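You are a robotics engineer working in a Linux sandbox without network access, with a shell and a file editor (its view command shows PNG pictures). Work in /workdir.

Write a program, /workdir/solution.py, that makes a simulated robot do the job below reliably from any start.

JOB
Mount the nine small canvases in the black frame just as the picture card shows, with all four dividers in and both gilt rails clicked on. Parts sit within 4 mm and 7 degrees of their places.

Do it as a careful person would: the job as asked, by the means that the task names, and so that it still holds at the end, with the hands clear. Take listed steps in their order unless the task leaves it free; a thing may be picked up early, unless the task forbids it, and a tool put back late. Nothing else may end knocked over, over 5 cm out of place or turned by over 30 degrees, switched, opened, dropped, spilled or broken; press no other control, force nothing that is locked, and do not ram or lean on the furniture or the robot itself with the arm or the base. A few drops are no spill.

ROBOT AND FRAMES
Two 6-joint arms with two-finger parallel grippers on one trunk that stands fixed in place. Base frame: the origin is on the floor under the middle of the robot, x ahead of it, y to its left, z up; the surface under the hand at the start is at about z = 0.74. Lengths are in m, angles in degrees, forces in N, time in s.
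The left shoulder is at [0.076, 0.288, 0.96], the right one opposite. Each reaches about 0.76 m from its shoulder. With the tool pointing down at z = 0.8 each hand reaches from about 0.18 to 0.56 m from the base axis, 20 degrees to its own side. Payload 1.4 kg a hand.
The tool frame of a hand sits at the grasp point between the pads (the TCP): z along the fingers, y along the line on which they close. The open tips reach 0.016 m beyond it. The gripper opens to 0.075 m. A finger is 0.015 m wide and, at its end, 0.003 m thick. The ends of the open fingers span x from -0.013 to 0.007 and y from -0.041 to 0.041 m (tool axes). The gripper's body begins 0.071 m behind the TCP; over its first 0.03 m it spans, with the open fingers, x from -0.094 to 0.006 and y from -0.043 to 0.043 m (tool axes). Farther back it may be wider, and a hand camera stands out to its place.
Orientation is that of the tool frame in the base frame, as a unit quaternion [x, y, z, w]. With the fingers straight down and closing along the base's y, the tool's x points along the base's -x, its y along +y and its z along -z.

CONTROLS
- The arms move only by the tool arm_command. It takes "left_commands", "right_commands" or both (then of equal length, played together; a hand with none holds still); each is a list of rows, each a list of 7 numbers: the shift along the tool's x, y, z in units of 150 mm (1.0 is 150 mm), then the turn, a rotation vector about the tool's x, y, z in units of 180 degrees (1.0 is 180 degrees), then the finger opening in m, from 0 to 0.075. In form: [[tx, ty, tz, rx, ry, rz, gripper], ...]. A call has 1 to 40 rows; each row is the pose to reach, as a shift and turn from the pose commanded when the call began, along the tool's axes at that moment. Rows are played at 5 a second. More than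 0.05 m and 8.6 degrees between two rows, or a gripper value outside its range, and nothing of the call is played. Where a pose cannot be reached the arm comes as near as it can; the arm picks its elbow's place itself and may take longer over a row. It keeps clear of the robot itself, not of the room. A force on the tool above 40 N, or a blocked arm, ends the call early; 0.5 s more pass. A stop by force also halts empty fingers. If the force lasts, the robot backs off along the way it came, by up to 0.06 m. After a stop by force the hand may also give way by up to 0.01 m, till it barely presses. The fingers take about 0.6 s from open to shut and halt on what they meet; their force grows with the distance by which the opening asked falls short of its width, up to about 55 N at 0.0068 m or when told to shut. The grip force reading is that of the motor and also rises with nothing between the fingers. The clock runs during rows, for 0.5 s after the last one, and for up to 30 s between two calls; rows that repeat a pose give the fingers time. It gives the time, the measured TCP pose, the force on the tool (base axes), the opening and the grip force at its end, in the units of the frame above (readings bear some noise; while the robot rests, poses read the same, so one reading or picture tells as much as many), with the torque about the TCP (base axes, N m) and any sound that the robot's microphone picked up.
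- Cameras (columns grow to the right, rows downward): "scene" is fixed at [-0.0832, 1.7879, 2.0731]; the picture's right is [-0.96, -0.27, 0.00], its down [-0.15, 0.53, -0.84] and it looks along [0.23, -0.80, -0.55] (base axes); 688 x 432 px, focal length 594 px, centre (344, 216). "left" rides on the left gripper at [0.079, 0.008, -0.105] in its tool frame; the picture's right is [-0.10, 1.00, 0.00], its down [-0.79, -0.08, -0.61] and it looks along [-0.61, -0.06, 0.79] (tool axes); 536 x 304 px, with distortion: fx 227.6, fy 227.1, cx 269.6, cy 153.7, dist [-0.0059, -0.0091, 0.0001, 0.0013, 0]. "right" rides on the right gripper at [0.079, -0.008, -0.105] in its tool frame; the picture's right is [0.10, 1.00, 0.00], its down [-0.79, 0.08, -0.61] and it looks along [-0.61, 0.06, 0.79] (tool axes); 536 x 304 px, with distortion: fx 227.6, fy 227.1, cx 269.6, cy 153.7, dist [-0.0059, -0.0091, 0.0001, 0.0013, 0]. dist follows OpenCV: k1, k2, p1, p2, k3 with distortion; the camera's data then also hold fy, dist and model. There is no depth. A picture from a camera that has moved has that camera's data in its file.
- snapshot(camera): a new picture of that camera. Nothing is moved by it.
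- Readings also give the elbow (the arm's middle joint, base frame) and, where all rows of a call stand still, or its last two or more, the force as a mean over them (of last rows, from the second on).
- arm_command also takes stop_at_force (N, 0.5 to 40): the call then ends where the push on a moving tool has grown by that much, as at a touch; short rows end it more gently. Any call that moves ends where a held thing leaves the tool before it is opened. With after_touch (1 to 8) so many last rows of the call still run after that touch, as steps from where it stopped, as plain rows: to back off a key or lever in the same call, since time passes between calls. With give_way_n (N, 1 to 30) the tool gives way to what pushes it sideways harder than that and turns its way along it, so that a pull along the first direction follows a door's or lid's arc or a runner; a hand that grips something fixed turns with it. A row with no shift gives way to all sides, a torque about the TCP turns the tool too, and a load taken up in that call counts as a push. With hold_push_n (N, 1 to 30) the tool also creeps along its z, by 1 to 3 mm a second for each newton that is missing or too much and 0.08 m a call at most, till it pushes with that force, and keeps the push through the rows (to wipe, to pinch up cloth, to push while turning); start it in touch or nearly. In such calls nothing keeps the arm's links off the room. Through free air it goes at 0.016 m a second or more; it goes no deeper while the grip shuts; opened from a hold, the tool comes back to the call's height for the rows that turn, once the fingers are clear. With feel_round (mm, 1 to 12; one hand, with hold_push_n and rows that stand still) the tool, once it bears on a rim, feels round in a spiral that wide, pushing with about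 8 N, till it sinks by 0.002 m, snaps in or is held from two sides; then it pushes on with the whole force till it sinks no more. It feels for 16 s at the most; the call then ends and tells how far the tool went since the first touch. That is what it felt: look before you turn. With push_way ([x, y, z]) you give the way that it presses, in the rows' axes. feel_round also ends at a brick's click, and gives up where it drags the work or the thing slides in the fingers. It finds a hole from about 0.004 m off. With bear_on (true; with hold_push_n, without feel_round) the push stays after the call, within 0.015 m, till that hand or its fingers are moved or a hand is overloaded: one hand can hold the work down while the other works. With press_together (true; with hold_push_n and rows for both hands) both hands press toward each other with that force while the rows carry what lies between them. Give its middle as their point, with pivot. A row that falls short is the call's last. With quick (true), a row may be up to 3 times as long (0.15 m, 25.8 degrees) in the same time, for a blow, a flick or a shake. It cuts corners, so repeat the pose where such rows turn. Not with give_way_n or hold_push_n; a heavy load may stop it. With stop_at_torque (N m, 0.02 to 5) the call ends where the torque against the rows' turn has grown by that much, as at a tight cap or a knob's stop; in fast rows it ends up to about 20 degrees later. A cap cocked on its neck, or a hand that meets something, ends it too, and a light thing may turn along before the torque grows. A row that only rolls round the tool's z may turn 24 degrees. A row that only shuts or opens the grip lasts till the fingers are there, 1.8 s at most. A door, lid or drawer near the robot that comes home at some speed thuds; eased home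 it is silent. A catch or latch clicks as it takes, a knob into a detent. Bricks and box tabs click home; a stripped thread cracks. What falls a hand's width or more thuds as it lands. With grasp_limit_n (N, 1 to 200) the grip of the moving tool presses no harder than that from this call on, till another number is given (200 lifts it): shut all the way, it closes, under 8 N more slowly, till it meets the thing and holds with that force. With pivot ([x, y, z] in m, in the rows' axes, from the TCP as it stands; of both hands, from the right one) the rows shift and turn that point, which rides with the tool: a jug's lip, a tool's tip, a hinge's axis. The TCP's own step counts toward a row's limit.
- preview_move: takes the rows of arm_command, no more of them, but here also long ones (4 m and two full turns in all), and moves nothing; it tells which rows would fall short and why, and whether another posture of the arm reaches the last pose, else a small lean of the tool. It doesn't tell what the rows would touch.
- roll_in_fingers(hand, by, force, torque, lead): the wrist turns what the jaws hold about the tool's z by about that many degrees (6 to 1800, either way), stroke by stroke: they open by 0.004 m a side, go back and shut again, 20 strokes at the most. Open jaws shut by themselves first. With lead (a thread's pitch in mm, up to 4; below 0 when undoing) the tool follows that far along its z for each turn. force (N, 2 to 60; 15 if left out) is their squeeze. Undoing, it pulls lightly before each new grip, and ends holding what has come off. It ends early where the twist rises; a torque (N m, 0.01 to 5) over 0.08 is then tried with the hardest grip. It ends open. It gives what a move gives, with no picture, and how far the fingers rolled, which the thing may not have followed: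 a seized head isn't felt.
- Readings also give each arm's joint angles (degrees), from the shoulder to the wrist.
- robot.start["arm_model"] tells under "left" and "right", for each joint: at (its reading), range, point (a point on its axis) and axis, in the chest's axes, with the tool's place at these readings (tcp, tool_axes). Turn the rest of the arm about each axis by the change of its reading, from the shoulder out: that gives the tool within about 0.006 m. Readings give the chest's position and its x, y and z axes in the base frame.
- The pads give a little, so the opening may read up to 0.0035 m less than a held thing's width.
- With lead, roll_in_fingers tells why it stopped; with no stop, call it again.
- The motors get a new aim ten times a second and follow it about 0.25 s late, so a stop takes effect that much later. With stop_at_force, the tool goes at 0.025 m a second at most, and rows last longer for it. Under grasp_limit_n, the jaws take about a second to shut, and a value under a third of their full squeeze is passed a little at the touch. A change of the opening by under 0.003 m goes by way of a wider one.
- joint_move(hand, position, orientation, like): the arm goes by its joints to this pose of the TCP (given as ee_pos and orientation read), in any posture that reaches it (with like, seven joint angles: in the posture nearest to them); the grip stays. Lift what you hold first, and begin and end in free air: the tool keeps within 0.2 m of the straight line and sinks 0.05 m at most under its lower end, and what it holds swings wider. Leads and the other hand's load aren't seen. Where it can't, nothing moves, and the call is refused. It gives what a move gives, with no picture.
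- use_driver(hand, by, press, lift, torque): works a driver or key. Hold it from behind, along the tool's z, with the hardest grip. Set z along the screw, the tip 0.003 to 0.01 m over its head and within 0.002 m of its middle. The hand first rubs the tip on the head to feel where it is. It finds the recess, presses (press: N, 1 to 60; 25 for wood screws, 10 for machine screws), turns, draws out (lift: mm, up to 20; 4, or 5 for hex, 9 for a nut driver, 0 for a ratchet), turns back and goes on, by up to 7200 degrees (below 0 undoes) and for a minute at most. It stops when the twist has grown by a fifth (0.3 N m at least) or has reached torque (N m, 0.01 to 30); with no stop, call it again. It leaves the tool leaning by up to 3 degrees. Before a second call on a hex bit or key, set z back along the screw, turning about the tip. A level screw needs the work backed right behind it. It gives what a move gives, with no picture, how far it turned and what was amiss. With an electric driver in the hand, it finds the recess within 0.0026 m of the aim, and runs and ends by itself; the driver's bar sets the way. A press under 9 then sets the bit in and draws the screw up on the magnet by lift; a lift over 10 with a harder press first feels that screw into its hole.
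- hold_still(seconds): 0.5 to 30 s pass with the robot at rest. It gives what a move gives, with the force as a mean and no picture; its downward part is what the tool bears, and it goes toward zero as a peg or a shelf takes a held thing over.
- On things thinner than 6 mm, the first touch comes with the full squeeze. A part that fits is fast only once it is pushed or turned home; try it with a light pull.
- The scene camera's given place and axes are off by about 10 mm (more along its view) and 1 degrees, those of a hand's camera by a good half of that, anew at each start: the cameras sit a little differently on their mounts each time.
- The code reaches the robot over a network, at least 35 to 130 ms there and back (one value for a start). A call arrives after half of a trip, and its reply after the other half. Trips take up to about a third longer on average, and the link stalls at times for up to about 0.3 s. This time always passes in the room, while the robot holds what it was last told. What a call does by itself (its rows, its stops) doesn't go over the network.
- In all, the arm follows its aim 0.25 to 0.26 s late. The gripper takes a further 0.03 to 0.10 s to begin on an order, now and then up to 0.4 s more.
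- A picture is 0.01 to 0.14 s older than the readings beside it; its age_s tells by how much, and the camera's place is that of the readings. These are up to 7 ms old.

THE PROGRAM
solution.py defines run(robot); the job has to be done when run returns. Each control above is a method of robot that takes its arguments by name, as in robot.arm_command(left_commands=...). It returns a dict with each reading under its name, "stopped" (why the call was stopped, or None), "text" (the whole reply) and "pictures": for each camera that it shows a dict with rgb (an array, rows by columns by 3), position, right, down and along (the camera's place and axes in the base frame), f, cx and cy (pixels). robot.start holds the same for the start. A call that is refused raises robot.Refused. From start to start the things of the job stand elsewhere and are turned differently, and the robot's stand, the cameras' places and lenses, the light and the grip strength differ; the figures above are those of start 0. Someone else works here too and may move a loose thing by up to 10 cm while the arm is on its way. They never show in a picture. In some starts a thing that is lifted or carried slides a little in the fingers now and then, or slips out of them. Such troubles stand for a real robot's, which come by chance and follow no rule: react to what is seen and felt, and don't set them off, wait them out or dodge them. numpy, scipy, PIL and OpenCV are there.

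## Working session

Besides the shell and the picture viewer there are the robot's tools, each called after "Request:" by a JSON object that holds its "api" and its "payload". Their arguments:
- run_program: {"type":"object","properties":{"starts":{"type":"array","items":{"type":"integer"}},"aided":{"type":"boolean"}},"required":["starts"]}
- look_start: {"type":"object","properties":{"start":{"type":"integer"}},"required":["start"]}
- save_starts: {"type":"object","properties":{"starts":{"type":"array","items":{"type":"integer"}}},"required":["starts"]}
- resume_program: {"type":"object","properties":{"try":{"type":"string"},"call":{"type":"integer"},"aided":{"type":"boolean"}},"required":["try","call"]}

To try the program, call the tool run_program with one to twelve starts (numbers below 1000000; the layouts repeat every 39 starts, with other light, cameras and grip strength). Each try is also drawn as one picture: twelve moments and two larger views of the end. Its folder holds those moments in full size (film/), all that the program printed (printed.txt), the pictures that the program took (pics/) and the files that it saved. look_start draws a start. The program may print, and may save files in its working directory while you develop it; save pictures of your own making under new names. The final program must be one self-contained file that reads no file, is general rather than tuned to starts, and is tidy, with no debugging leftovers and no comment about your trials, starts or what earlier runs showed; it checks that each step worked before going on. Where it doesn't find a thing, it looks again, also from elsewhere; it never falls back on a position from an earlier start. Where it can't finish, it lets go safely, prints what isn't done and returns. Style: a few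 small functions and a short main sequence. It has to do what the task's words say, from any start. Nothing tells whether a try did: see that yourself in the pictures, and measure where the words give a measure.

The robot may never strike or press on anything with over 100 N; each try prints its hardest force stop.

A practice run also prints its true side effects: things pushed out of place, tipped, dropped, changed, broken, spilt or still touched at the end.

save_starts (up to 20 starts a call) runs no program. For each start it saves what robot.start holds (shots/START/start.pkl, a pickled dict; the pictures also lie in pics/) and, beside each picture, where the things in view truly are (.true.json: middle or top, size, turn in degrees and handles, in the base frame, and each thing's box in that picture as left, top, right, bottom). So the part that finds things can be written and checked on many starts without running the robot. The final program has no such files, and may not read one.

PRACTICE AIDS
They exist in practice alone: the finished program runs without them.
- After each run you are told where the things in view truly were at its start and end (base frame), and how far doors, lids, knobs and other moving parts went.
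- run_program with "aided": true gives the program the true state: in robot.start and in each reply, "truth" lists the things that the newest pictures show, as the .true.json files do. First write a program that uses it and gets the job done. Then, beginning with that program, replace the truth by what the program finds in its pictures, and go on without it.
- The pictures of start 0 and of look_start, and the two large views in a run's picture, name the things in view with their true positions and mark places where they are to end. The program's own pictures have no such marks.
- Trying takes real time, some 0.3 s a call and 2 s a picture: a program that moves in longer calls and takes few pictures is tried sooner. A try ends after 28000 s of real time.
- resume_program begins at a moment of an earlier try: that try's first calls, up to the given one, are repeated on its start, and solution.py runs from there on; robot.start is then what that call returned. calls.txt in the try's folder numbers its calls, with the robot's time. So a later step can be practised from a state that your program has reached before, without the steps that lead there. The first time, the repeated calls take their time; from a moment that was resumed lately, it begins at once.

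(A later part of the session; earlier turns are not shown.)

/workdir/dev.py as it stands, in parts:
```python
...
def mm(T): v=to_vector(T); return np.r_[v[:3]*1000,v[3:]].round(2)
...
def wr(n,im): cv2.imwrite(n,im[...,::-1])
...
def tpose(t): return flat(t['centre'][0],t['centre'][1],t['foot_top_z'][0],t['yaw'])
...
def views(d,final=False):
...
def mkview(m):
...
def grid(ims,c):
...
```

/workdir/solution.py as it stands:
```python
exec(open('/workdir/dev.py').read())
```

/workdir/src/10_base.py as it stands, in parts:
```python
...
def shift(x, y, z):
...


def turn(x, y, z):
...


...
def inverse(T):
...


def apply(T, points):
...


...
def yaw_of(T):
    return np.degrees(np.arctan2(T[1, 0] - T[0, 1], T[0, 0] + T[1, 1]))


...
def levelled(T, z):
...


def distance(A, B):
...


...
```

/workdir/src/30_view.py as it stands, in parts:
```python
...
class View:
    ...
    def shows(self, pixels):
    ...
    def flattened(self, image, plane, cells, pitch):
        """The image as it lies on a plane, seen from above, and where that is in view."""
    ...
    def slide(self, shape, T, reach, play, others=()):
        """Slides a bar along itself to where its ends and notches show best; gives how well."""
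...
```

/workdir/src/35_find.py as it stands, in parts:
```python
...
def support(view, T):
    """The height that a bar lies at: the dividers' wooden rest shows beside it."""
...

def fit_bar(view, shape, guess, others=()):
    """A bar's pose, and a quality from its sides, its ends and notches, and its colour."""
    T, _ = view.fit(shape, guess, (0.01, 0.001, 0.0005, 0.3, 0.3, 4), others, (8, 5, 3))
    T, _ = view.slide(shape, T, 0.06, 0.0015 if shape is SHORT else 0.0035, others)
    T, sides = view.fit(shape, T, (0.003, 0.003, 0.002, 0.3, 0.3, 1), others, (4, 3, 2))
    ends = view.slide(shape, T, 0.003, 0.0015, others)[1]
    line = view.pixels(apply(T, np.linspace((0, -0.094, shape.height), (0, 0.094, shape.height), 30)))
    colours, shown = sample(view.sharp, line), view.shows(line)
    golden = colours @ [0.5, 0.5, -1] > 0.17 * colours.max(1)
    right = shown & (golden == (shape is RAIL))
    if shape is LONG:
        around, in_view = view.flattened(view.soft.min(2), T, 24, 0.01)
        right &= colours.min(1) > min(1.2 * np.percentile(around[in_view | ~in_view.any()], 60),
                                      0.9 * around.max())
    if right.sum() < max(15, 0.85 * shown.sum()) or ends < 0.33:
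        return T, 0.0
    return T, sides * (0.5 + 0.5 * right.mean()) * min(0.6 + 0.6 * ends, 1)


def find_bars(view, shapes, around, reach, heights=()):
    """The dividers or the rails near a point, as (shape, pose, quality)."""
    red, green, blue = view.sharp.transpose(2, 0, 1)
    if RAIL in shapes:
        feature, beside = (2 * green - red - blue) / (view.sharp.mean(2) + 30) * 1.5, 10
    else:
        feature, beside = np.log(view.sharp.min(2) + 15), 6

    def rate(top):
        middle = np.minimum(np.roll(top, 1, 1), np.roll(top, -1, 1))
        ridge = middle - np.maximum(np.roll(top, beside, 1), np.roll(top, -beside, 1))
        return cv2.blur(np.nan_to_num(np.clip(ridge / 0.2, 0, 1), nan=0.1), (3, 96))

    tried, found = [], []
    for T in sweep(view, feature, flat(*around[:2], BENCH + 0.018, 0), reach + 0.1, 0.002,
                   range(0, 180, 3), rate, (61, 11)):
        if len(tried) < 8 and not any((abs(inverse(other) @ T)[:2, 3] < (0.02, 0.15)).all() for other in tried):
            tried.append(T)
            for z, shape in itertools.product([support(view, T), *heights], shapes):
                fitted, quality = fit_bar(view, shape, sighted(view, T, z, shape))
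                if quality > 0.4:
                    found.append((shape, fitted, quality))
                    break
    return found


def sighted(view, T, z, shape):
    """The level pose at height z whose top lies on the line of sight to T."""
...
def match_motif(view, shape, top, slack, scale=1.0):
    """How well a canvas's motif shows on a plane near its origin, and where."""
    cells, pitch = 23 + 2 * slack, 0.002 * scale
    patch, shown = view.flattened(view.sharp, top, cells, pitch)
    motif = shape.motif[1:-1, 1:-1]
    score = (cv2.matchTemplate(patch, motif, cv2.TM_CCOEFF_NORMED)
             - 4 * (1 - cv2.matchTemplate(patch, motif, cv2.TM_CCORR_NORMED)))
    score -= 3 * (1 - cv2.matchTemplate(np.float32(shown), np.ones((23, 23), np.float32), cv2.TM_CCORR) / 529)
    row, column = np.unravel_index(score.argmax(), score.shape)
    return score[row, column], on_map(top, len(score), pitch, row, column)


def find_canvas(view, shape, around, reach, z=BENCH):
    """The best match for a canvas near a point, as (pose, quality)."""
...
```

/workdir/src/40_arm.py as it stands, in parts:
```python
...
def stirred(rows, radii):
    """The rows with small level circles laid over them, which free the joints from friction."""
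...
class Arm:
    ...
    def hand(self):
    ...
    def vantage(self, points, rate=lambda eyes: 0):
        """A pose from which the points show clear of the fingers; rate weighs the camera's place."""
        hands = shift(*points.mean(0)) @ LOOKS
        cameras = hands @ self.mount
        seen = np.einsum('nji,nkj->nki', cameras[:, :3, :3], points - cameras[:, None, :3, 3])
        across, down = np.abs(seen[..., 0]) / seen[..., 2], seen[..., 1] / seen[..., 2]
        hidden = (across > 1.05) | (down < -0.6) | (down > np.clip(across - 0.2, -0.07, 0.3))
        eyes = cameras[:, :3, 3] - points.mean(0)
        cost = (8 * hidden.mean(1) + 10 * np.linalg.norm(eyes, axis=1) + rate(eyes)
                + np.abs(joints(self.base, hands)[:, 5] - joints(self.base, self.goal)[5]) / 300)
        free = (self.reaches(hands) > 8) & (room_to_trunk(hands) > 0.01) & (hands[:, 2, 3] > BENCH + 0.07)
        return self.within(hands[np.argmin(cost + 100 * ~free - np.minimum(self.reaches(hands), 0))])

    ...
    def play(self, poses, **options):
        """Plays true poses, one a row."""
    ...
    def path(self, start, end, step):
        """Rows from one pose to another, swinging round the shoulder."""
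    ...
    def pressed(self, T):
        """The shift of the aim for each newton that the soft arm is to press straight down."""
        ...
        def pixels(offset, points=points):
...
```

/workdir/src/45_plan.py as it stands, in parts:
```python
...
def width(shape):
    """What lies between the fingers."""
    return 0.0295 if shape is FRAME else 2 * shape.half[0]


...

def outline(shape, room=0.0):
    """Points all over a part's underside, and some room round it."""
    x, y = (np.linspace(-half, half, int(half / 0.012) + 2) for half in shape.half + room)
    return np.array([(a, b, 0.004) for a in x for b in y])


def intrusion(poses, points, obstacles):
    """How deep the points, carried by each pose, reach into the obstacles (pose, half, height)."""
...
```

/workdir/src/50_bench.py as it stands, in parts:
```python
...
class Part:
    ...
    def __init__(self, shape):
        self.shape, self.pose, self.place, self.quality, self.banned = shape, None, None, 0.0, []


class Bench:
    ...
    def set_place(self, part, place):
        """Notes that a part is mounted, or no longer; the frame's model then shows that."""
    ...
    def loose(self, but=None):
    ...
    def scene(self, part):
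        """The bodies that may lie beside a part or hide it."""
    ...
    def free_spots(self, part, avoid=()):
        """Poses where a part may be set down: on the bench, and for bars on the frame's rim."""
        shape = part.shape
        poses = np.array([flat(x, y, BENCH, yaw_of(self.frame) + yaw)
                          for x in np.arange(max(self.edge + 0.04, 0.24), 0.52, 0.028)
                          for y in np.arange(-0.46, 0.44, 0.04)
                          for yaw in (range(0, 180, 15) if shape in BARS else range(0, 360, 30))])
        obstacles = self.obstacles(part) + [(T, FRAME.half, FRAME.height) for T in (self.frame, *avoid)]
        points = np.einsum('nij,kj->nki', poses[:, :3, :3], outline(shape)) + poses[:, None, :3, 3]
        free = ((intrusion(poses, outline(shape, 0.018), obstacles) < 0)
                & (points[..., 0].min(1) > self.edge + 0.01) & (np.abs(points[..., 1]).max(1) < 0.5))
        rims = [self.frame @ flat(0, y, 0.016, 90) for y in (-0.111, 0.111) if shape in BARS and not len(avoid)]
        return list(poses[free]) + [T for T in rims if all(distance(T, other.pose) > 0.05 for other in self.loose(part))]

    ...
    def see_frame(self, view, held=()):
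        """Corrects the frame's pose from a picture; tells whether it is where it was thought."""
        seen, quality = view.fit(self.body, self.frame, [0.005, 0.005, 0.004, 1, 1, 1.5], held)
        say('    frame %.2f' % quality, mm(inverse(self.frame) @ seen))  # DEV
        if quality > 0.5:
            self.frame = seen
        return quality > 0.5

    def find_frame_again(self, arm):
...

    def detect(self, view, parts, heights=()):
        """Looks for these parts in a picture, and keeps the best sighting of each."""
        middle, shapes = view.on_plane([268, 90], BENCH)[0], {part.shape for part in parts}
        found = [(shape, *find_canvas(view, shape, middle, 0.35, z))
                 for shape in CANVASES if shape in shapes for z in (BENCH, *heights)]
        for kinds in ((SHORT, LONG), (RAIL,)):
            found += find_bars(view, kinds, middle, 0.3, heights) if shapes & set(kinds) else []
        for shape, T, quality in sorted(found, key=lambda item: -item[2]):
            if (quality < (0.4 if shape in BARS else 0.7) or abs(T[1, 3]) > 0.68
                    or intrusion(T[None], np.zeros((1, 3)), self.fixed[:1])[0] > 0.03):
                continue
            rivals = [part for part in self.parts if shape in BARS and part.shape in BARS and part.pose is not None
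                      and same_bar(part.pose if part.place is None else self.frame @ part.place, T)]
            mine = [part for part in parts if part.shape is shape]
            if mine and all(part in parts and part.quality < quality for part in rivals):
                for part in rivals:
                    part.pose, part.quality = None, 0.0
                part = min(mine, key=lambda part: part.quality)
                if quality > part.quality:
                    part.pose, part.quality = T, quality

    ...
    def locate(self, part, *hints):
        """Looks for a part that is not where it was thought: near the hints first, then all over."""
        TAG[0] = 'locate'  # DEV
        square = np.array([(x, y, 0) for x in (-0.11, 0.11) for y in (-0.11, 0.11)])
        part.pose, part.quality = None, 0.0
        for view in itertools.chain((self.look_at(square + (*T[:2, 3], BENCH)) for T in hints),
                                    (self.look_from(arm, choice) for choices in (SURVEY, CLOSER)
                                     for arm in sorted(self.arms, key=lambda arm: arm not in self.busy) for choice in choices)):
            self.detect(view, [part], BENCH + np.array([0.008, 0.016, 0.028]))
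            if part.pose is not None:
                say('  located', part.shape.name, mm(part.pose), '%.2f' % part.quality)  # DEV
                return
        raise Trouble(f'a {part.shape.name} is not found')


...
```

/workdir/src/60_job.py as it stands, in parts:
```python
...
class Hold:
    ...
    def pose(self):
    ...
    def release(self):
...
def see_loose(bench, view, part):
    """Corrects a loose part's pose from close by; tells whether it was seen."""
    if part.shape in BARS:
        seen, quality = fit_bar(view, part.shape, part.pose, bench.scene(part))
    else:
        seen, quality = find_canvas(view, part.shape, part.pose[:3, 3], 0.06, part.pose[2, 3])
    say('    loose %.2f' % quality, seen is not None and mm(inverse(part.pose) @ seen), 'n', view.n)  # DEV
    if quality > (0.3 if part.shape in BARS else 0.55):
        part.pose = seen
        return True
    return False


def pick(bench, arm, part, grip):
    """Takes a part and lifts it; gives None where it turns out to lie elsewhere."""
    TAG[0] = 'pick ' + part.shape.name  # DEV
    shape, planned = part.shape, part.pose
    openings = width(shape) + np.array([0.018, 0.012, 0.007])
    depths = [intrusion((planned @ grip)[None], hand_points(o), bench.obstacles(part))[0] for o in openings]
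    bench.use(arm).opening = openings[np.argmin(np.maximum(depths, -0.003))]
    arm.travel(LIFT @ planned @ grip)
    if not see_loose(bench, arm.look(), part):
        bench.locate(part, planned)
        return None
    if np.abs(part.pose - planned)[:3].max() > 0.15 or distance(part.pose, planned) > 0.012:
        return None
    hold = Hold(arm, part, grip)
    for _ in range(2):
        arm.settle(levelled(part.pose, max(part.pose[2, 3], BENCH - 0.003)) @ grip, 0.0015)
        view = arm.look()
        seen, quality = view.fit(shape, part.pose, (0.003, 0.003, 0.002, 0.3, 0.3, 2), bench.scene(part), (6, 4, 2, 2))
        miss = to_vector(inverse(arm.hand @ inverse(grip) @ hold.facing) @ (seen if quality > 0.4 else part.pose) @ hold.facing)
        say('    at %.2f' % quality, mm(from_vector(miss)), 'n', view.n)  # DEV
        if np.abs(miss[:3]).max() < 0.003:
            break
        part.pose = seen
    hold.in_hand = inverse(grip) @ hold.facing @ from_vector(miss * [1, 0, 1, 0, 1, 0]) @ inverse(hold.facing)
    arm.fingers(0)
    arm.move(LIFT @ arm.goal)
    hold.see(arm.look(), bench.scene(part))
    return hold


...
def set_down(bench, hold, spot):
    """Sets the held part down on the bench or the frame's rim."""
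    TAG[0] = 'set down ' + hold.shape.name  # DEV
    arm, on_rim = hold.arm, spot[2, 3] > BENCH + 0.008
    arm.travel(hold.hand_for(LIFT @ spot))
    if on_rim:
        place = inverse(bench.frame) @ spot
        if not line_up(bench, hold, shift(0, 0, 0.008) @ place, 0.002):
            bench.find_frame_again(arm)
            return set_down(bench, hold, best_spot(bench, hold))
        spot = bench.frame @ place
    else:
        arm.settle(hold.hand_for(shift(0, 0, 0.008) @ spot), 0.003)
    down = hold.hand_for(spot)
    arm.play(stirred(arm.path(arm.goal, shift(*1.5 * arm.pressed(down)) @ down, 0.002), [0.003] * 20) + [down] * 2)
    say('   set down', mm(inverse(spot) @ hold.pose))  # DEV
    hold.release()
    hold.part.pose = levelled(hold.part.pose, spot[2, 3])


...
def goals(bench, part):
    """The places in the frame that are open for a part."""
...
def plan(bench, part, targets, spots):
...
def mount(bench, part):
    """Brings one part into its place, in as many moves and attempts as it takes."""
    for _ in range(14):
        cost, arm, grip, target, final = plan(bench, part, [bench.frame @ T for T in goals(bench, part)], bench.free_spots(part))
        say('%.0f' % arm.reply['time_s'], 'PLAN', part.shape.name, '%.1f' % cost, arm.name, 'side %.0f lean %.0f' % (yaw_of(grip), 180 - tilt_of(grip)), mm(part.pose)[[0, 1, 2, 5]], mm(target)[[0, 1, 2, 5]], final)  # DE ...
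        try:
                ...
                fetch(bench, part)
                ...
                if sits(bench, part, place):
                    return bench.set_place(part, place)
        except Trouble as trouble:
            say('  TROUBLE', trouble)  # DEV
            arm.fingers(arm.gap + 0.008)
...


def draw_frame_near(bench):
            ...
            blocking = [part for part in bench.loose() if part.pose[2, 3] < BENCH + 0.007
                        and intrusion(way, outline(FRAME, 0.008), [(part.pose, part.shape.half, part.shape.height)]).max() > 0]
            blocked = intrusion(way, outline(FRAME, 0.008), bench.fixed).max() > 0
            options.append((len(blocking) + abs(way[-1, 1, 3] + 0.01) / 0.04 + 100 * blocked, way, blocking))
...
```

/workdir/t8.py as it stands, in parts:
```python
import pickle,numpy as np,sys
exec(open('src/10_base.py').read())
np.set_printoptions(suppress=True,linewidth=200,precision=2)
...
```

View /workdir/v/a.png

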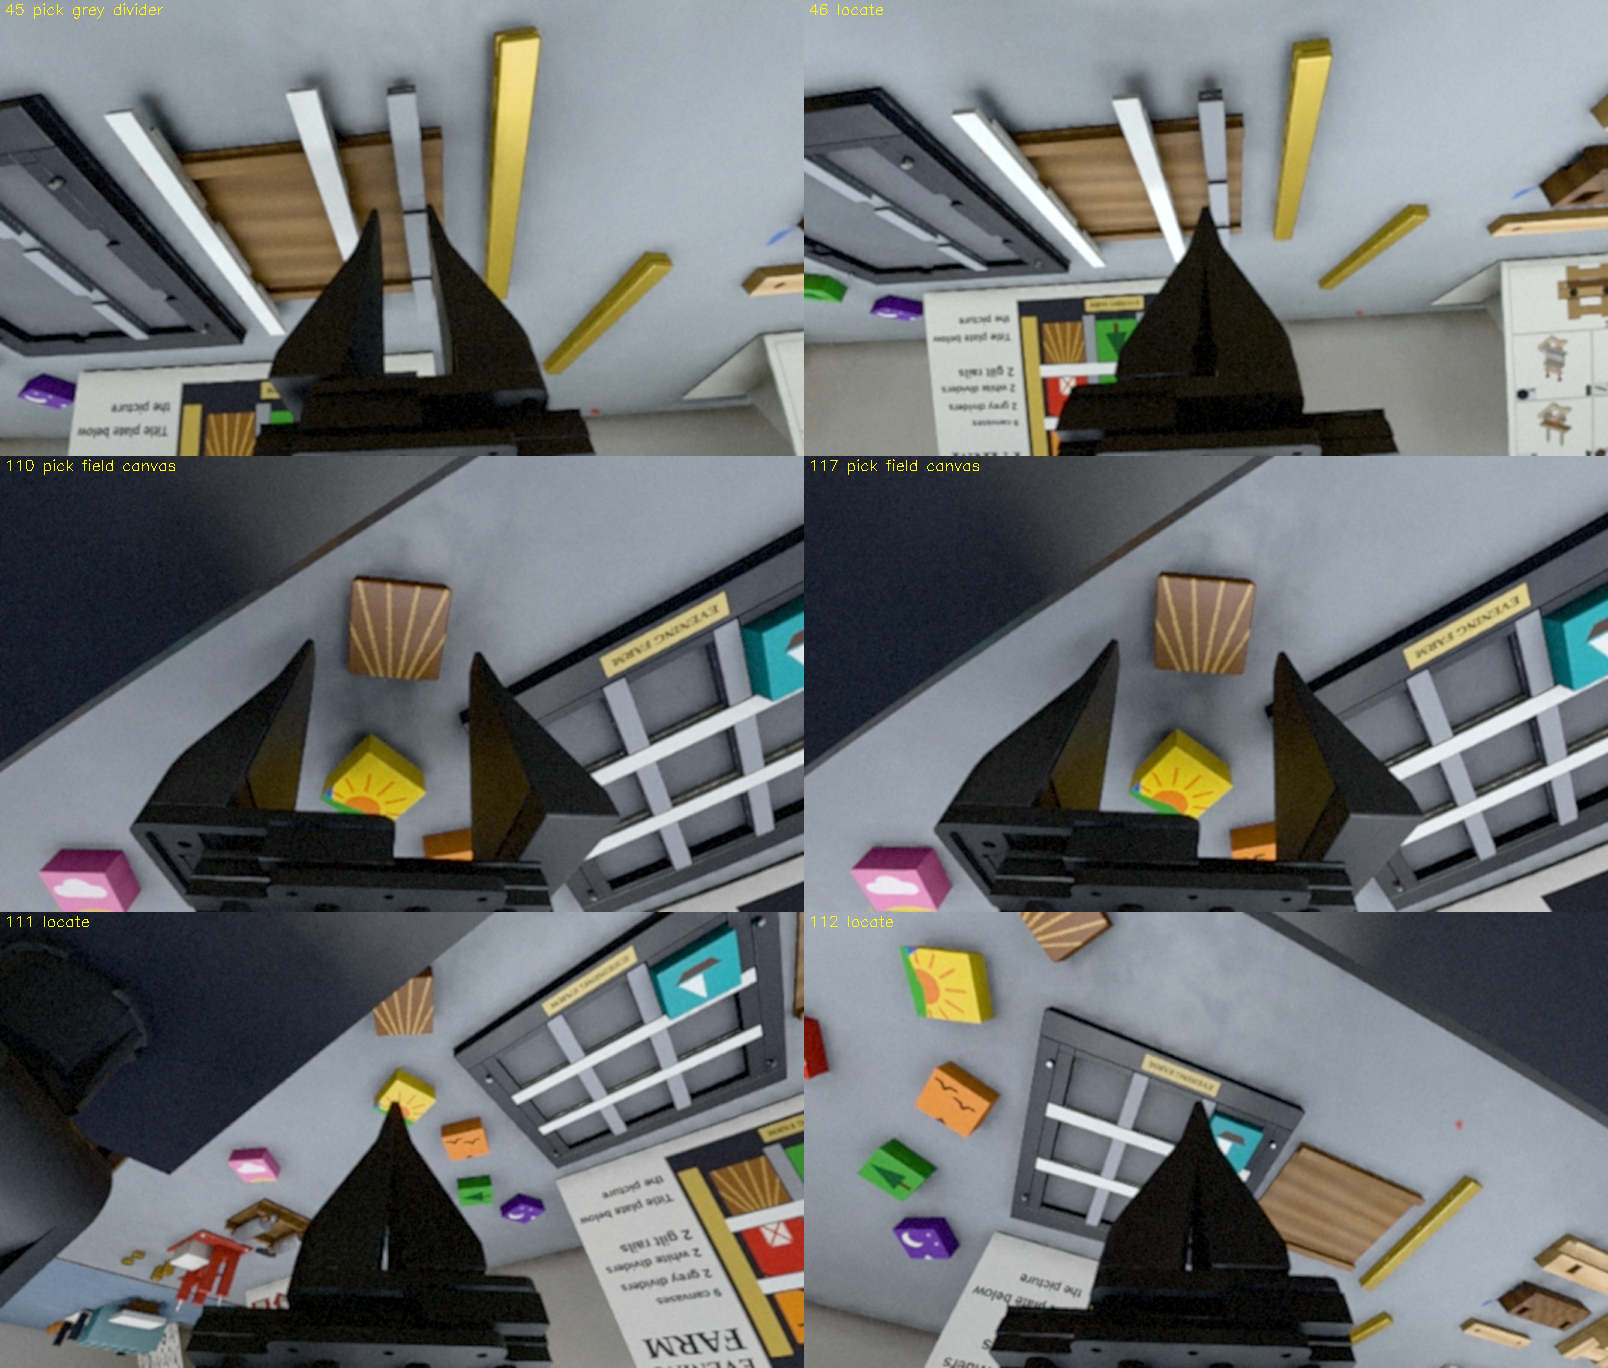

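```bash
cd /workdir; python3 - <<'E'
p='src/10_base.py'; s=open(p).read()
s=s.replace("np.arctan2(T[1, 0] - T[0, 1], T[0, 0] + T[1, 1])","np.arctan2(-T[0, 1], T[1, 1])")
open(p,'w').write(s)
p='src/35_find.py'; s=open(p).read()
s=s.replace('''    patch, shown = view.flattened(view.sharp, top, cells, pitch)
    motif''','''    patch, shown = view.flattened(view.sharp, top, 2 * cells, pitch / 2)
    patch, shown = cv2.resize(patch, (cells, cells), interpolation=cv2.INTER_AREA), shown[::2, ::2]
    motif''')
open(p,'w').write(s)
E
cat > t27.py <<'E'
exec(open('dev.py').read())
say=print
def tp(v,name,near):
    t=min((t for t in v.truth if t['name']==name),key=lambda t:np.linalg.norm(np.array(t['centre'][:2])-near)); return tpose(t)
V=views('runs/021_start23')
for n in (110,117,124):
    v=mkview(V[n]); P=tp(v,'field canvas',0); T,q=find_canvas(v,CANVASES[8],P[:3,3],.06,.737); print(n,q,T is not None and mm(inverse(P)@T))
    T,e=v.fit(CANVASES[8],P,(.008,.008,.005,.5,.5,4)); print('  ',e,mm(inverse(P)@T),match_motif(v,CANVASES[8],T@shift(0,0,.022),1)[0])
    for yaw in (0,2,4,8): print('     ',yaw,match_motif(v,CANVASES[8],T@shift(0,0,.022)@turn(0,0,yaw),3)[0],match_motif(v,CANVASES[8],T@shift(0,0,.017)@turn(0,0,yaw),3)[0])
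wr('v/a.png',grid([cv2.resize(np.uint8(x),(300,300),interpolation=0) for x in (v.flattened(v.sharp,T@shift(0,0,.022),50,.001)[0].clip(0,255),CANVASES[8].motif)],2))
for d,ns,sh,nm in (('021_start23',[45],SHORT,'short divider'),('021_start0',[40,52],SHORT,'short divider'),('021_start0',[83,85],LONG,'long divider')):
    V=views('runs/'+d)
    for n in ns:
        v=mkview(V[n]); P=tp(v,nm,v.hand[:2,3]); T,q=fit_bar(v,sh,P); 
        line = v.pixels(apply(T, np.linspace((0, -0.094, sh.height), (0, 0.094, sh.height), 30)))
        print(d,n,q,mm(inverse(P)@T),v.slide(sh,T,.003,.0015)[1],v.shows(line).sum(),v.fit(sh,T,(.003,.003,.002,.3,.3,1),(),(4,3,2))[1])
E
python3 t27.py
```

```text
110 0.0 False
   0.6909005734885377 [ 1.85 -1.83 -1.51 -0.56 -0.16 -0.16] 0.3102711
      0 0.3102711 0.30515954
      2 0.28458384 0.2869666
      4 0.199186 0.20687318
      8 -0.032763213 -0.015528992
117 0.0 False
   0.7133901170599769 [ 1.75 -2.15 -1.83 -0.53 -0.16  0.28] 0.36250192
      0 0.36250192 0.34546173
      2 0.32436904 0.31692353
      4 0.23359653 0.23524448
      8 -0.008377925 0.0043728203
124 0.0 False
   0.7043922098879389 [ 1.88 -2.13 -1.37 -0.62 -0.1   0.04] 0.36893365
      0 0.36893365 0.34856516
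      2 0.3398593 0.32694215
      4 0.25223377 0.25335783
      8 0.010195464 0.02347152
021_start23 45 0.0 [-1.81  0.4  -1.98 -0.16 -0.07 -0.13] 0.2906383602353511 29 0.9152575774042784
021_start0 40 0.0 [-2.18 -0.17 -3.52  0.14 -0.11 -0.01] 0.288491932551674 27 0.9951628462428993
021_start0 52 0.0 [-3.33 -0.26 -2.38 -0.03 -0.01 -0.35] 0.28727041454855934 20 0.9362044400028238
021_start0 83 0.8351110310594994 [-0.17  7.8   0.84  0.14 -0.   -0.15] 0.5012114963093381 30 0.9533639032355348
021_start0 85 0.8765964952841321 [-2.74 -4.72  0.68 -0.16 -0.02  0.31] 0.5740958614439722 26 1.0
```

View /workdir/v/a.png

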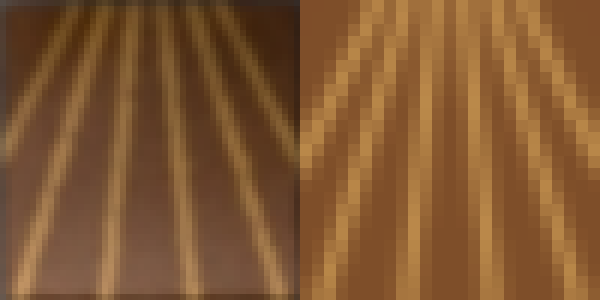

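```bash
cd /workdir; python3 - <<'E'
def sub(p,*pairs):
    s=open(p).read()
    for a,b in pairs:
        assert s.count(a)==1,(p,a,s.count(a)); s=s.replace(a,b)
    open(p,'w').write(s)
sub('src/35_find.py',('''def fit_bar(view, shape, guess, others=()):
    """A bar's pose, and a quality from its sides, its ends and notches, and its colour."""
    T, _ = view.fit(shape, guess, (0.01, 0.001, 0.0005, 0.3, 0.3, 4), others, (8, 5, 3))
    T, _ = view.slide(shape, T, 0.06, 0.0015 if shape is SHORT else 0.0035, others)
    T, sides = view.fit(shape, T, (0.003, 0.003, 0.002, 0.3, 0.3, 1), others, (4, 3, 2))
    ends = view.slide(shape, T, 0.003, 0.0015, others)[1]
''','''def fit_bar(view, shape, guess, reach, others=()):
    """Fits a bar across, then along itself; gives its pose and the share of edges that agree."""
    T, _ = view.fit(shape, guess, (0.01, 0.001, 0.0005, 0.3, 0.3, 4), others, (12, 8, 5, 3))
    T, _ = view.slide(shape, T, reach, 0.0015 if shape is SHORT else 0.0035, others)
    return view.fit(shape, T, (0.003, 0.003, 0.002, 0.3, 0.3, 1), others, (4, 3, 2))


def rate_bar(view, shape, T, sides):
    """A quality from a bar's sides, its ends and notches, and its colour."""
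    ends = view.slide(shape, T, 0.003, 0.0015)[1]
'''),('''        return T, 0.0
    return T, sides * (0.5''','''        return 0.0
    return sides * (0.5'''),
('''            for z, shape in itertools.product([support(view, T), *heights], shapes):
                fitted, quality = fit_bar(view, shape, sighted(view, T, z, shape))
                if quality > 0.4:
                    found.append((shape, fitted, quality))
                    break
''','''            for z in (support(view, T), *heights(T)):
                for shape in shapes:
                    fitted, sides = fit_bar(view, shape, sighted(view, T, z, shape), 0.06)
                    found.append((shape, fitted, rate_bar(view, shape, fitted, sides)))
                    if found[-1][2] > 0.4:
                        break
'''),("reach, heights=()):","reach, heights=lambda T: ()):"),
('''    """The dividers or the rails near a point, as (shape, pose, quality)."""''','''    """The dividers or the rails near a point, as (shape, pose, quality). Heights gives what else
    than the bench or the rest a bar may lie on."""'''))
sub('src/40_arm.py',('''        eyes = cameras[:, :3, 3] - points.mean(0)
''','''        eyes = cameras[:, :3, 3] - points.mean(0)
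        hidden |= points[:, 0] + (cameras[:, None, 0, 3] - points[:, 0]) * 0.12 / eyes[:, 2:] < 0.16
'''))
sub('src/45_plan.py',('''def outline(shape, room=0.0):
    """Points all over a part's underside, and some room round it."""''','''def outline(shape, room=0.0):
    """Points all over a part's underside, and some room round it."""'''))
sub('src/50_bench.py',
('''        self.shape, self.pose, self.place, self.quality, self.banned = shape, None, None, 0.0, []
''','''        self.shape, self.pose, self.place = shape, None, None
        self.quality, self.just_found, self.askew, self.banned = 0.0, False, False, []
'''),
("(intrusion(poses, outline(shape, 0.018), obstacles) < 0)","(intrusion(poses, outline(shape), obstacles) < -0.018)"),
('''        seen, quality = view.fit(self.body, self.frame, [0.005, 0.005, 0.004, 1, 1, 1.5], held)
        say('    frame %.2f' % quality, mm(inverse(self.frame) @ seen))  # DEV
        if quality > 0.5:
            self.frame = seen
        return quality > 0.5
''','''        for slack, searches in ((1, (12, 8, 5, 3, 2)), (3, (24, 20, 14, 10, 6, 4, 2))):
            seen, quality = view.fit(self.body, self.frame, (0.005 * slack, 0.005 * slack, 0.004, 1, 1, 1.5 * slack),
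                                     held, searches)
            say('    frame %.2f' % quality, mm(inverse(self.frame) @ seen))  # DEV
            if quality > 0.55:
                self.frame = seen
                return True
        return False

    def heights_at(self, T):
        """The heights above the bench that a stray part may lie at here."""
        near = (distance(T, self.frame) < 0.24, any(distance(T, part.pose) < 0.1 for part in self.loose()))
        return BENCH + np.array([0.006, 0.016, 0.028] if near[0] else [0.011, 0.022] if near[1] else [])
'''),
("def detect(self, view, parts, heights=()):","def detect(self, view, parts, heights=lambda T: ()):"),
("for z in (BENCH, *heights)]","for z in (BENCH, *heights(self.frame))]"),
('''            self.detect(view, [part], BENCH + np.array([0.008, 0.016, 0.028]))
            if part.pose is not None:
''','''            self.detect(view, [part], self.heights_at)
            if part.pose is not None:
                part.just_found, part.askew = True, part.pose[2, 3] > BENCH + 0.004 or distance(part.pose, self.frame) < 0.15
'''))
sub('src/60_job.py',
('''    if part.shape in BARS:
        seen, quality = fit_bar(view, part.shape, part.pose, bench.scene(part))
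    else:
        seen, quality = find_canvas(view, part.shape, part.pose[:3, 3], 0.06, part.pose[2, 3])
    say('    loose %.2f' % quality, seen is not None and mm(inverse(part.pose) @ seen), 'n', view.n)  # DEV
    if quality > (0.3 if part.shape in BARS else 0.55):
        part.pose = seen
        return True
    return False
''','''    if part.shape in BARS:
        seen, quality = fit_bar(view, part.shape, part.pose, 0.004 if part.askew else 0.015, bench.scene(part))
    else:
        tilt = 5 if part.askew else 0.5
        seen, quality = view.fit(part.shape, part.pose, (0.01, 0.01, 0.005, tilt, tilt, 4), bench.scene(part), (20, 14, 8, 5, 3, 2))
        quality = min(quality, 0.4 + match_motif(view, part.shape, seen @ shift(0, 0, 0.022), 1)[0])
    say('    loose %.2f' % quality, mm(inverse(part.pose) @ seen), 'n', view.n)  # DEV
    trusted, part.just_found = part.just_found, False
    if quality > 0.5:
        part.pose = seen
    return quality > 0.5 or trusted
'''),
('''    if np.abs(part.pose - planned)[:3].max() > 0.15 or distance(part.pose, planned) > 0.012:
        return None
''','''    if np.abs(part.pose - planned)[:2, :2].max() > 0.15 or distance(part.pose, planned) > 0.015:
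        return None
'''),
("levelled(part.pose, max(part.pose[2, 3], BENCH - 0.003))","levelled(part.pose, part.pose[2, 3])"),
('''    arm.play(stirred(arm.path(arm.goal, shift(*1.5 * arm.pressed(down)) @ down, 0.002), [0.003] * 20) + [down] * 2)
    say('   set down', mm(inverse(spot) @ hold.pose))  # DEV
    hold.release()
    hold.part.pose = levelled(hold.part.pose, spot[2, 3])
''','''    arm.play(stirred(arm.path(arm.goal, shift(*2 * arm.pressed(down)) @ down, 0.002), [0.003] * 20) + [shift(*arm.pressed(down)) @ down] * 2)
    say('   set down', mm(inverse(spot) @ hold.pose))  # DEV
    hold.release()
    hold.part.pose, hold.part.askew = levelled(hold.part.pose, spot[2, 3]), False
'''),
('''        cost, arm, grip, target, final = plan(bench, part, [bench.frame @ T for T in goals(bench, part)], bench.free_spots(part))
''','''        spots = bench.free_spots(part)
        cost, arm, grip, target, final = plan(bench, part, *(spots, []) if part.askew else ([bench.frame @ T for T in goals(bench, part)], spots))
        final &= not part.askew
'''),
('''                    return bench.set_place(part, place)
''','''                    return bench.set_place(part, place)
                part.pose, part.askew = bench.frame @ shift(0, 0, 0.002) @ place, True
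'''),
("say('%.0f' % arm.reply['time_s'], 'PLAN'","say('%.0f' % max(a.reply['time_s'] for a in bench.arms), 'PLAN'"),
("intrusion(way, outline(FRAME, 0.008), [(part.pose, part.shape.half, part.shape.height)]).max() > 0]","intrusion(way, outline(FRAME), [(part.pose, part.shape.half, part.shape.height)]).max() > -0.008]"),
("intrusion(way, outline(FRAME, 0.008), bench.fixed).max() > 0","intrusion(way, outline(FRAME), bench.fixed).max() > -0.008"),
)
E
cat > sub.py <<'E'
def sub(p,*pairs):
    p='/workdir/src/'+p; s=open(p).read()
    for a,b in pairs:
        assert s.count(a)==1,(p,a,s.count(a)); s=s.replace(a,b)
    open(p,'w').write(s)
E
python3 -c "exec(open('solution.py').read())"; grep -n "intrusion" src/45_plan.py
```

```text
47:def intrusion(poses, points, obstacles):
80:        cramped = intrusion((now @ G)[None], hand_points(width(shape) + 0.012), obstacles)[0]
```

Request:
{"api": "run_program", "payload": {"starts": [23,0,3,7], "aided": true}}

```text
start 23: the program ran to its end; ended at 1344 s after 655 calls; force stops 0; side effects: none; picture: runs/022_start23/film.png
truly, at the start (base frame, m): floater frame middle [0.388, -0.085, 0.751], turned -90.0 degrees; short divider middle [0.383, 0.218, 0.757], turned -91.0 degrees; long divider middle [0.382, 0.174, 0.757], turned -91.0 degrees; short divider middle [0.381, 0.13, 0.757], turned -91.0 degrees; long divider middle [0.38, 0.086, 0.757], turned -91.0 degrees; moon canvas middle [0.608, -0.274, 0.751], turned 115.0 degrees; cloud canvas middle [0.266, -0.512, 0.751], turned 58.0 degrees; bird canvas middle [0.4, -0.255, 0.751], turned 71.0 degrees; mountain canvas middle [0.47, -0.498, 0.751], turned -155.0 degrees; sun canvas middle [0.298, -0.27, 0.751], turned 18.0 degrees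; barn canvas middle [0.406, -0.402, 0.751], turned -173.0 degrees; lake canvas middle [0.213, -0.305, 0.751], turned -142.0 degrees; tree canvas middle [0.513, -0.307, 0.751], turned 153.0 degrees; field canvas middle [0.212, -0.201, 0.751], turned -126.0 degrees; gilt rail middle [0.369, 0.275, 0.747], turned -89.0 degrees; gilt rail middle [0.536, 0.375, 0.747], turned -104.0 degrees
truly, at the end (base frame, m): floater frame middle [0.384, -0.082, 0.751], turned -91.0 degrees; short divider middle [0.384, -0.115, 0.751], turned -91.0 degrees; long divider middle [0.417, -0.082, 0.751], turned 179.0 degrees; short divider middle [0.385, -0.049, 0.751], turned -91.0 degrees; long divider middle [0.352, -0.082, 0.751], turned 179.0 degrees; moon canvas middle [0.608, -0.274, 0.751], turned 115.0 degrees; cloud canvas middle [0.449, -0.083, 0.757], turned -91.0 degrees; bird canvas middle [0.449, -0.148, 0.757], turned -91.0 degrees; mountain canvas middle [0.47, -0.498, 0.751], turned -155.0 degrees; sun canvas middle [0.385, -0.082, 0.757], turned -91.0 degrees; barn canvas middle [0.383, -0.148, 0.757], turned -91.0 degrees; lake canvas middle [0.319, -0.015, 0.757], turned -90.0 degrees; tree canvas middle [0.242, -0.458, 0.751], turned -151.0 degrees; field canvas middle [0.318, -0.148, 0.757], turned -91.0 degrees; gilt rail middle [0.369, 0.275, 0.747], turned -89.0 degrees; gilt rail middle [0.536, 0.375, 0.747], turned -104.0 degrees
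FAILED ng>", line 69, in run
  File "/workdir/src/60_job.py", line 317, in run
    mount(bench, part)
    ~~~~~^^^^^^^^^^^^^
  File "/workdir/src/60_job.py", line 265, in mount
    raise Trouble(f'a {part.shape.name} does not go into its place')
<run_path>.Trouble: a tree canvas does not go into its place

start 0: the program ran to its end; ended at 2706 s after 1198 calls; force stops 0; side effects: none; picture: runs/022_start0/film.png
truly, at the start (base frame, m): floater frame middle [0.464, -0.027, 0.751], turned -89.0 degrees; short divider middle [0.474, 0.272, 0.757], turned -90.0 degrees; long divider middle [0.474, 0.228, 0.757], turned -90.0 degrees; short divider middle [0.474, 0.184, 0.757], turned -90.0 degrees; long divider middle [0.474, 0.14, 0.757], turned -90.0 degrees; moon canvas middle [0.566, -0.335, 0.751], turned 4.0 degrees; cloud canvas middle [0.334, -0.335, 0.751], turned -126.0 degrees; bird canvas middle [0.547, -0.226, 0.751], turned 84.0 degrees; mountain canvas middle [0.694, -0.394, 0.751], turned -90.0 degrees; sun canvas middle [0.359, -0.222, 0.751], turned -156.0 degrees; lake canvas middle [0.597, -0.46, 0.751], turned -175.0 degrees; tree canvas middle [0.46, -0.473, 0.751], turned -71.0 degrees; field canvas middle [0.446, -0.248, 0.751], turned 35.0 degrees; gilt rail middle [0.385, 0.329, 0.747], turned -87.0 degrees; gilt rail middle [0.591, 0.388, 0.747], turned -136.0 degrees; rimmed roller middle [0.46, -0.61, 0.767], turned -90.0 degrees
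truly, at the end (base frame, m): floater frame middle [0.377, 0.247, 0.761], turned -108.0 degrees; short divider middle [0.367, 0.215, 0.76], turned -108.0 degrees; long divider middle [0.345, 0.257, 0.758], turned 162.0 degrees; long divider middle [0.407, 0.237, 0.763], turned 162.0 degrees; moon canvas middle [0.457, 0.289, 0.773], turned -109.0 degrees; cloud canvas middle [0.439, 0.226, 0.772], turned -107.0 degrees; bird canvas middle [0.417, 0.163, 0.77], turned -108.0 degrees; mountain canvas middle [0.381, 0.283, 0.785], turned 81.0 degrees; barn canvas middle [0.355, 0.186, 0.765], turned -108.0 degrees; lake canvas middle [0.333, 0.331, 0.763], turned -108.0 degrees; tree canvas middle [0.312, 0.267, 0.762], turned -108.0 degrees; field canvas middle [0.294, 0.205, 0.761], turned -108.0 degrees; gilt rail middle [0.436, -0.026, 0.747], turned -135.0 degrees; gilt rail middle [0.591, 0.388, 0.747], turned -136.0 degrees; canvas ledge middle [0.409, 0.61, 0.749], turned -90.0 degrees; divider rest middle [0.471, 0.209, 0.746], turned -91.0 degrees
FAILED ring>", line 69, in run
  File "/workdir/src/60_job.py", line 317, in run
    mount(bench, part)
    ~~~~~^^^^^^^^^^^^^
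  File "/workdir/src/60_job.py", line 265, in mount
    raise Trouble(f'a {part.shape.name} does not go into its place')
<run_path>.Trouble: a gilt rail does not go into its place

start 3: the program ran to its end; ended at 271 s after 138 calls; force stops 0; side effects: none; picture: runs/022_start3/film.png
truly, at the start (base frame, m): floater frame middle [0.538, -0.135, 0.751], turned -90.0 degrees; short divider middle [0.518, 0.161, 0.757], turned -96.0 degrees; long divider middle [0.513, 0.117, 0.757], turned -96.0 degrees; short divider middle [0.509, 0.073, 0.757], turned -96.0 degrees; long divider middle [0.505, 0.029, 0.757], turned -96.0 degrees; moon canvas middle [0.542, -0.386, 0.751], turned 94.0 degrees; cloud canvas middle [0.448, -0.37, 0.751], turned -33.0 degrees; bird canvas middle [0.395, -0.524, 0.751], turned 69.0 degrees; mountain canvas middle [0.718, -0.571, 0.751], turned -134.0 degrees; sun canvas middle [0.503, -0.494, 0.751], turned -105.0 degrees; barn canvas middle [0.56, -0.309, 0.751], turned 125.0 degrees; lake canvas middle [0.602, -0.47, 0.751], turned -1.0 degrees; tree canvas middle [0.752, -0.354, 0.751], turned -67.0 degrees; field canvas middle [0.795, -0.458, 0.751], turned -36.0 degrees; gilt rail middle [0.476, 0.223, 0.747], turned -96.0 degrees; gilt rail middle [0.509, 0.341, 0.747], turned -104.0 degrees
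truly, at the end (base frame, m): floater frame middle [0.538, -0.135, 0.751], turned -90.0 degrees; short divider middle [0.518, 0.161, 0.757], turned -96.0 degrees; long divider middle [0.513, 0.117, 0.757], turned -96.0 degrees; short divider middle [0.509, 0.073, 0.757], turned -96.0 degrees; long divider middle [0.505, 0.029, 0.757], turned -96.0 degrees; moon canvas middle [0.542, -0.386, 0.751], turned 94.0 degrees; cloud canvas middle [0.448, -0.37, 0.751], turned -33.0 degrees; bird canvas middle [0.395, -0.524, 0.751], turned 69.0 degrees; mountain canvas middle [0.718, -0.571, 0.751], turned -134.0 degrees; sun canvas middle [0.503, -0.494, 0.751], turned -105.0 degrees; barn canvas middle [0.56, -0.309, 0.751], turned 125.0 degrees; lake canvas middle [0.602, -0.47, 0.751], turned -1.0 degrees; tree canvas middle [0.752, -0.354, 0.751], turned -67.0 degrees; field canvas middle [0.795, -0.458, 0.751], turned -36.0 degrees; gilt rail middle [0.476, 0.223, 0.747], turned -96.0 degrees; gilt rail middle [0.509, 0.341, 0.747], turned -104.0 degrees
FAILED  run
    bench.survey()
    ~~~~~~~~~~~~^^
  File "/workdir/src/50_bench.py", line 189, in survey
    self.locate(part)
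    ~~~~~~~~~~~^^^^^^
  File "/workdir/src/50_bench.py", line 207, in locate
    raise Trouble(f'a {part.shape.name} is not found')
<run_path>.Trouble: a field canvas is not found

start 7: the program ran to its end; ended at 1423 s after 645 calls; force stops 1, the hardest at 40 N; side effects: wringer leaflet was pushed out of place; picture: runs/022_start7/film.png
truly, at the start (base frame, m): floater frame middle [0.34, -0.037, 0.751], turned 178.0 degrees; short divider middle [0.387, 0.261, 0.757], turned -92.0 degrees; long divider middle [0.386, 0.217, 0.757], turned -92.0 degrees; short divider middle [0.384, 0.173, 0.757], turned -92.0 degrees; long divider middle [0.382, 0.13, 0.757], turned -92.0 degrees; moon canvas middle [0.446, -0.216, 0.751], turned 110.0 degrees; cloud canvas middle [0.525, -0.397, 0.751], turned 166.0 degrees; bird canvas middle [0.545, -0.502, 0.751], turned -166.0 degrees; mountain canvas middle [0.328, -0.394, 0.751], turned 90.0 degrees; sun canvas middle [0.232, -0.232, 0.751], turned -8.0 degrees; barn canvas middle [0.351, -0.213, 0.751], turned 62.0 degrees; lake canvas middle [0.336, -0.324, 0.751], turned 84.0 degrees; tree canvas middle [0.242, -0.313, 0.751], turned -55.0 degrees; field canvas middle [0.248, -0.414, 0.751], turned -115.0 degrees; gilt rail middle [0.479, 0.328, 0.747], turned -82.0 degrees; gilt rail middle [0.337, 0.405, 0.747], turned -99.0 degrees
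truly, at the end (base frame, m): floater frame middle [0.215, -0.281, 0.751], turned 171.0 degrees; short divider middle [0.247, -0.286, 0.751], turned 171.0 degrees; long divider middle [0.21, -0.313, 0.751], turned -99.0 degrees; long divider middle [0.22, -0.248, 0.751], turned -99.0 degrees; moon canvas middle [0.268, -0.357, 0.757], turned 171.0 degrees; cloud canvas middle [0.206, -0.346, 0.757], turned 171.0 degrees; mountain canvas middle [0.279, -0.29, 0.757], turned 171.0 degrees; sun canvas middle [0.216, -0.281, 0.757], turned 171.0 degrees; lake canvas middle [0.289, -0.225, 0.757], turned 171.0 degrees; tree canvas middle [0.225, -0.217, 0.757], turned 171.0 degrees; gilt rail middle [0.313, -0.298, 0.767], turned 171.0 degrees; gilt rail middle [0.337, 0.405, 0.747], turned -99.0 degrees; picture card middle [0.654, -0.405, 0.873], turned -57.0 degrees; canvas ledge middle [0.309, 0.61, 0.749], turned -90.0 degrees; top clamp middle [0.397, 0.61, 0.752], turned -90.0 degrees; roller cradle middle [0.392, -0.618, 0.754], turned -94.0 degrees
FAILED ~^^^^^^^^^^^^^^^^^^^^^^^^^^^^^^^^^^^^^^^^^^^^^^
           ~~~~~~~~~~~~^^
Refused: row 1 steps farther than a row can; nothing moved
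```

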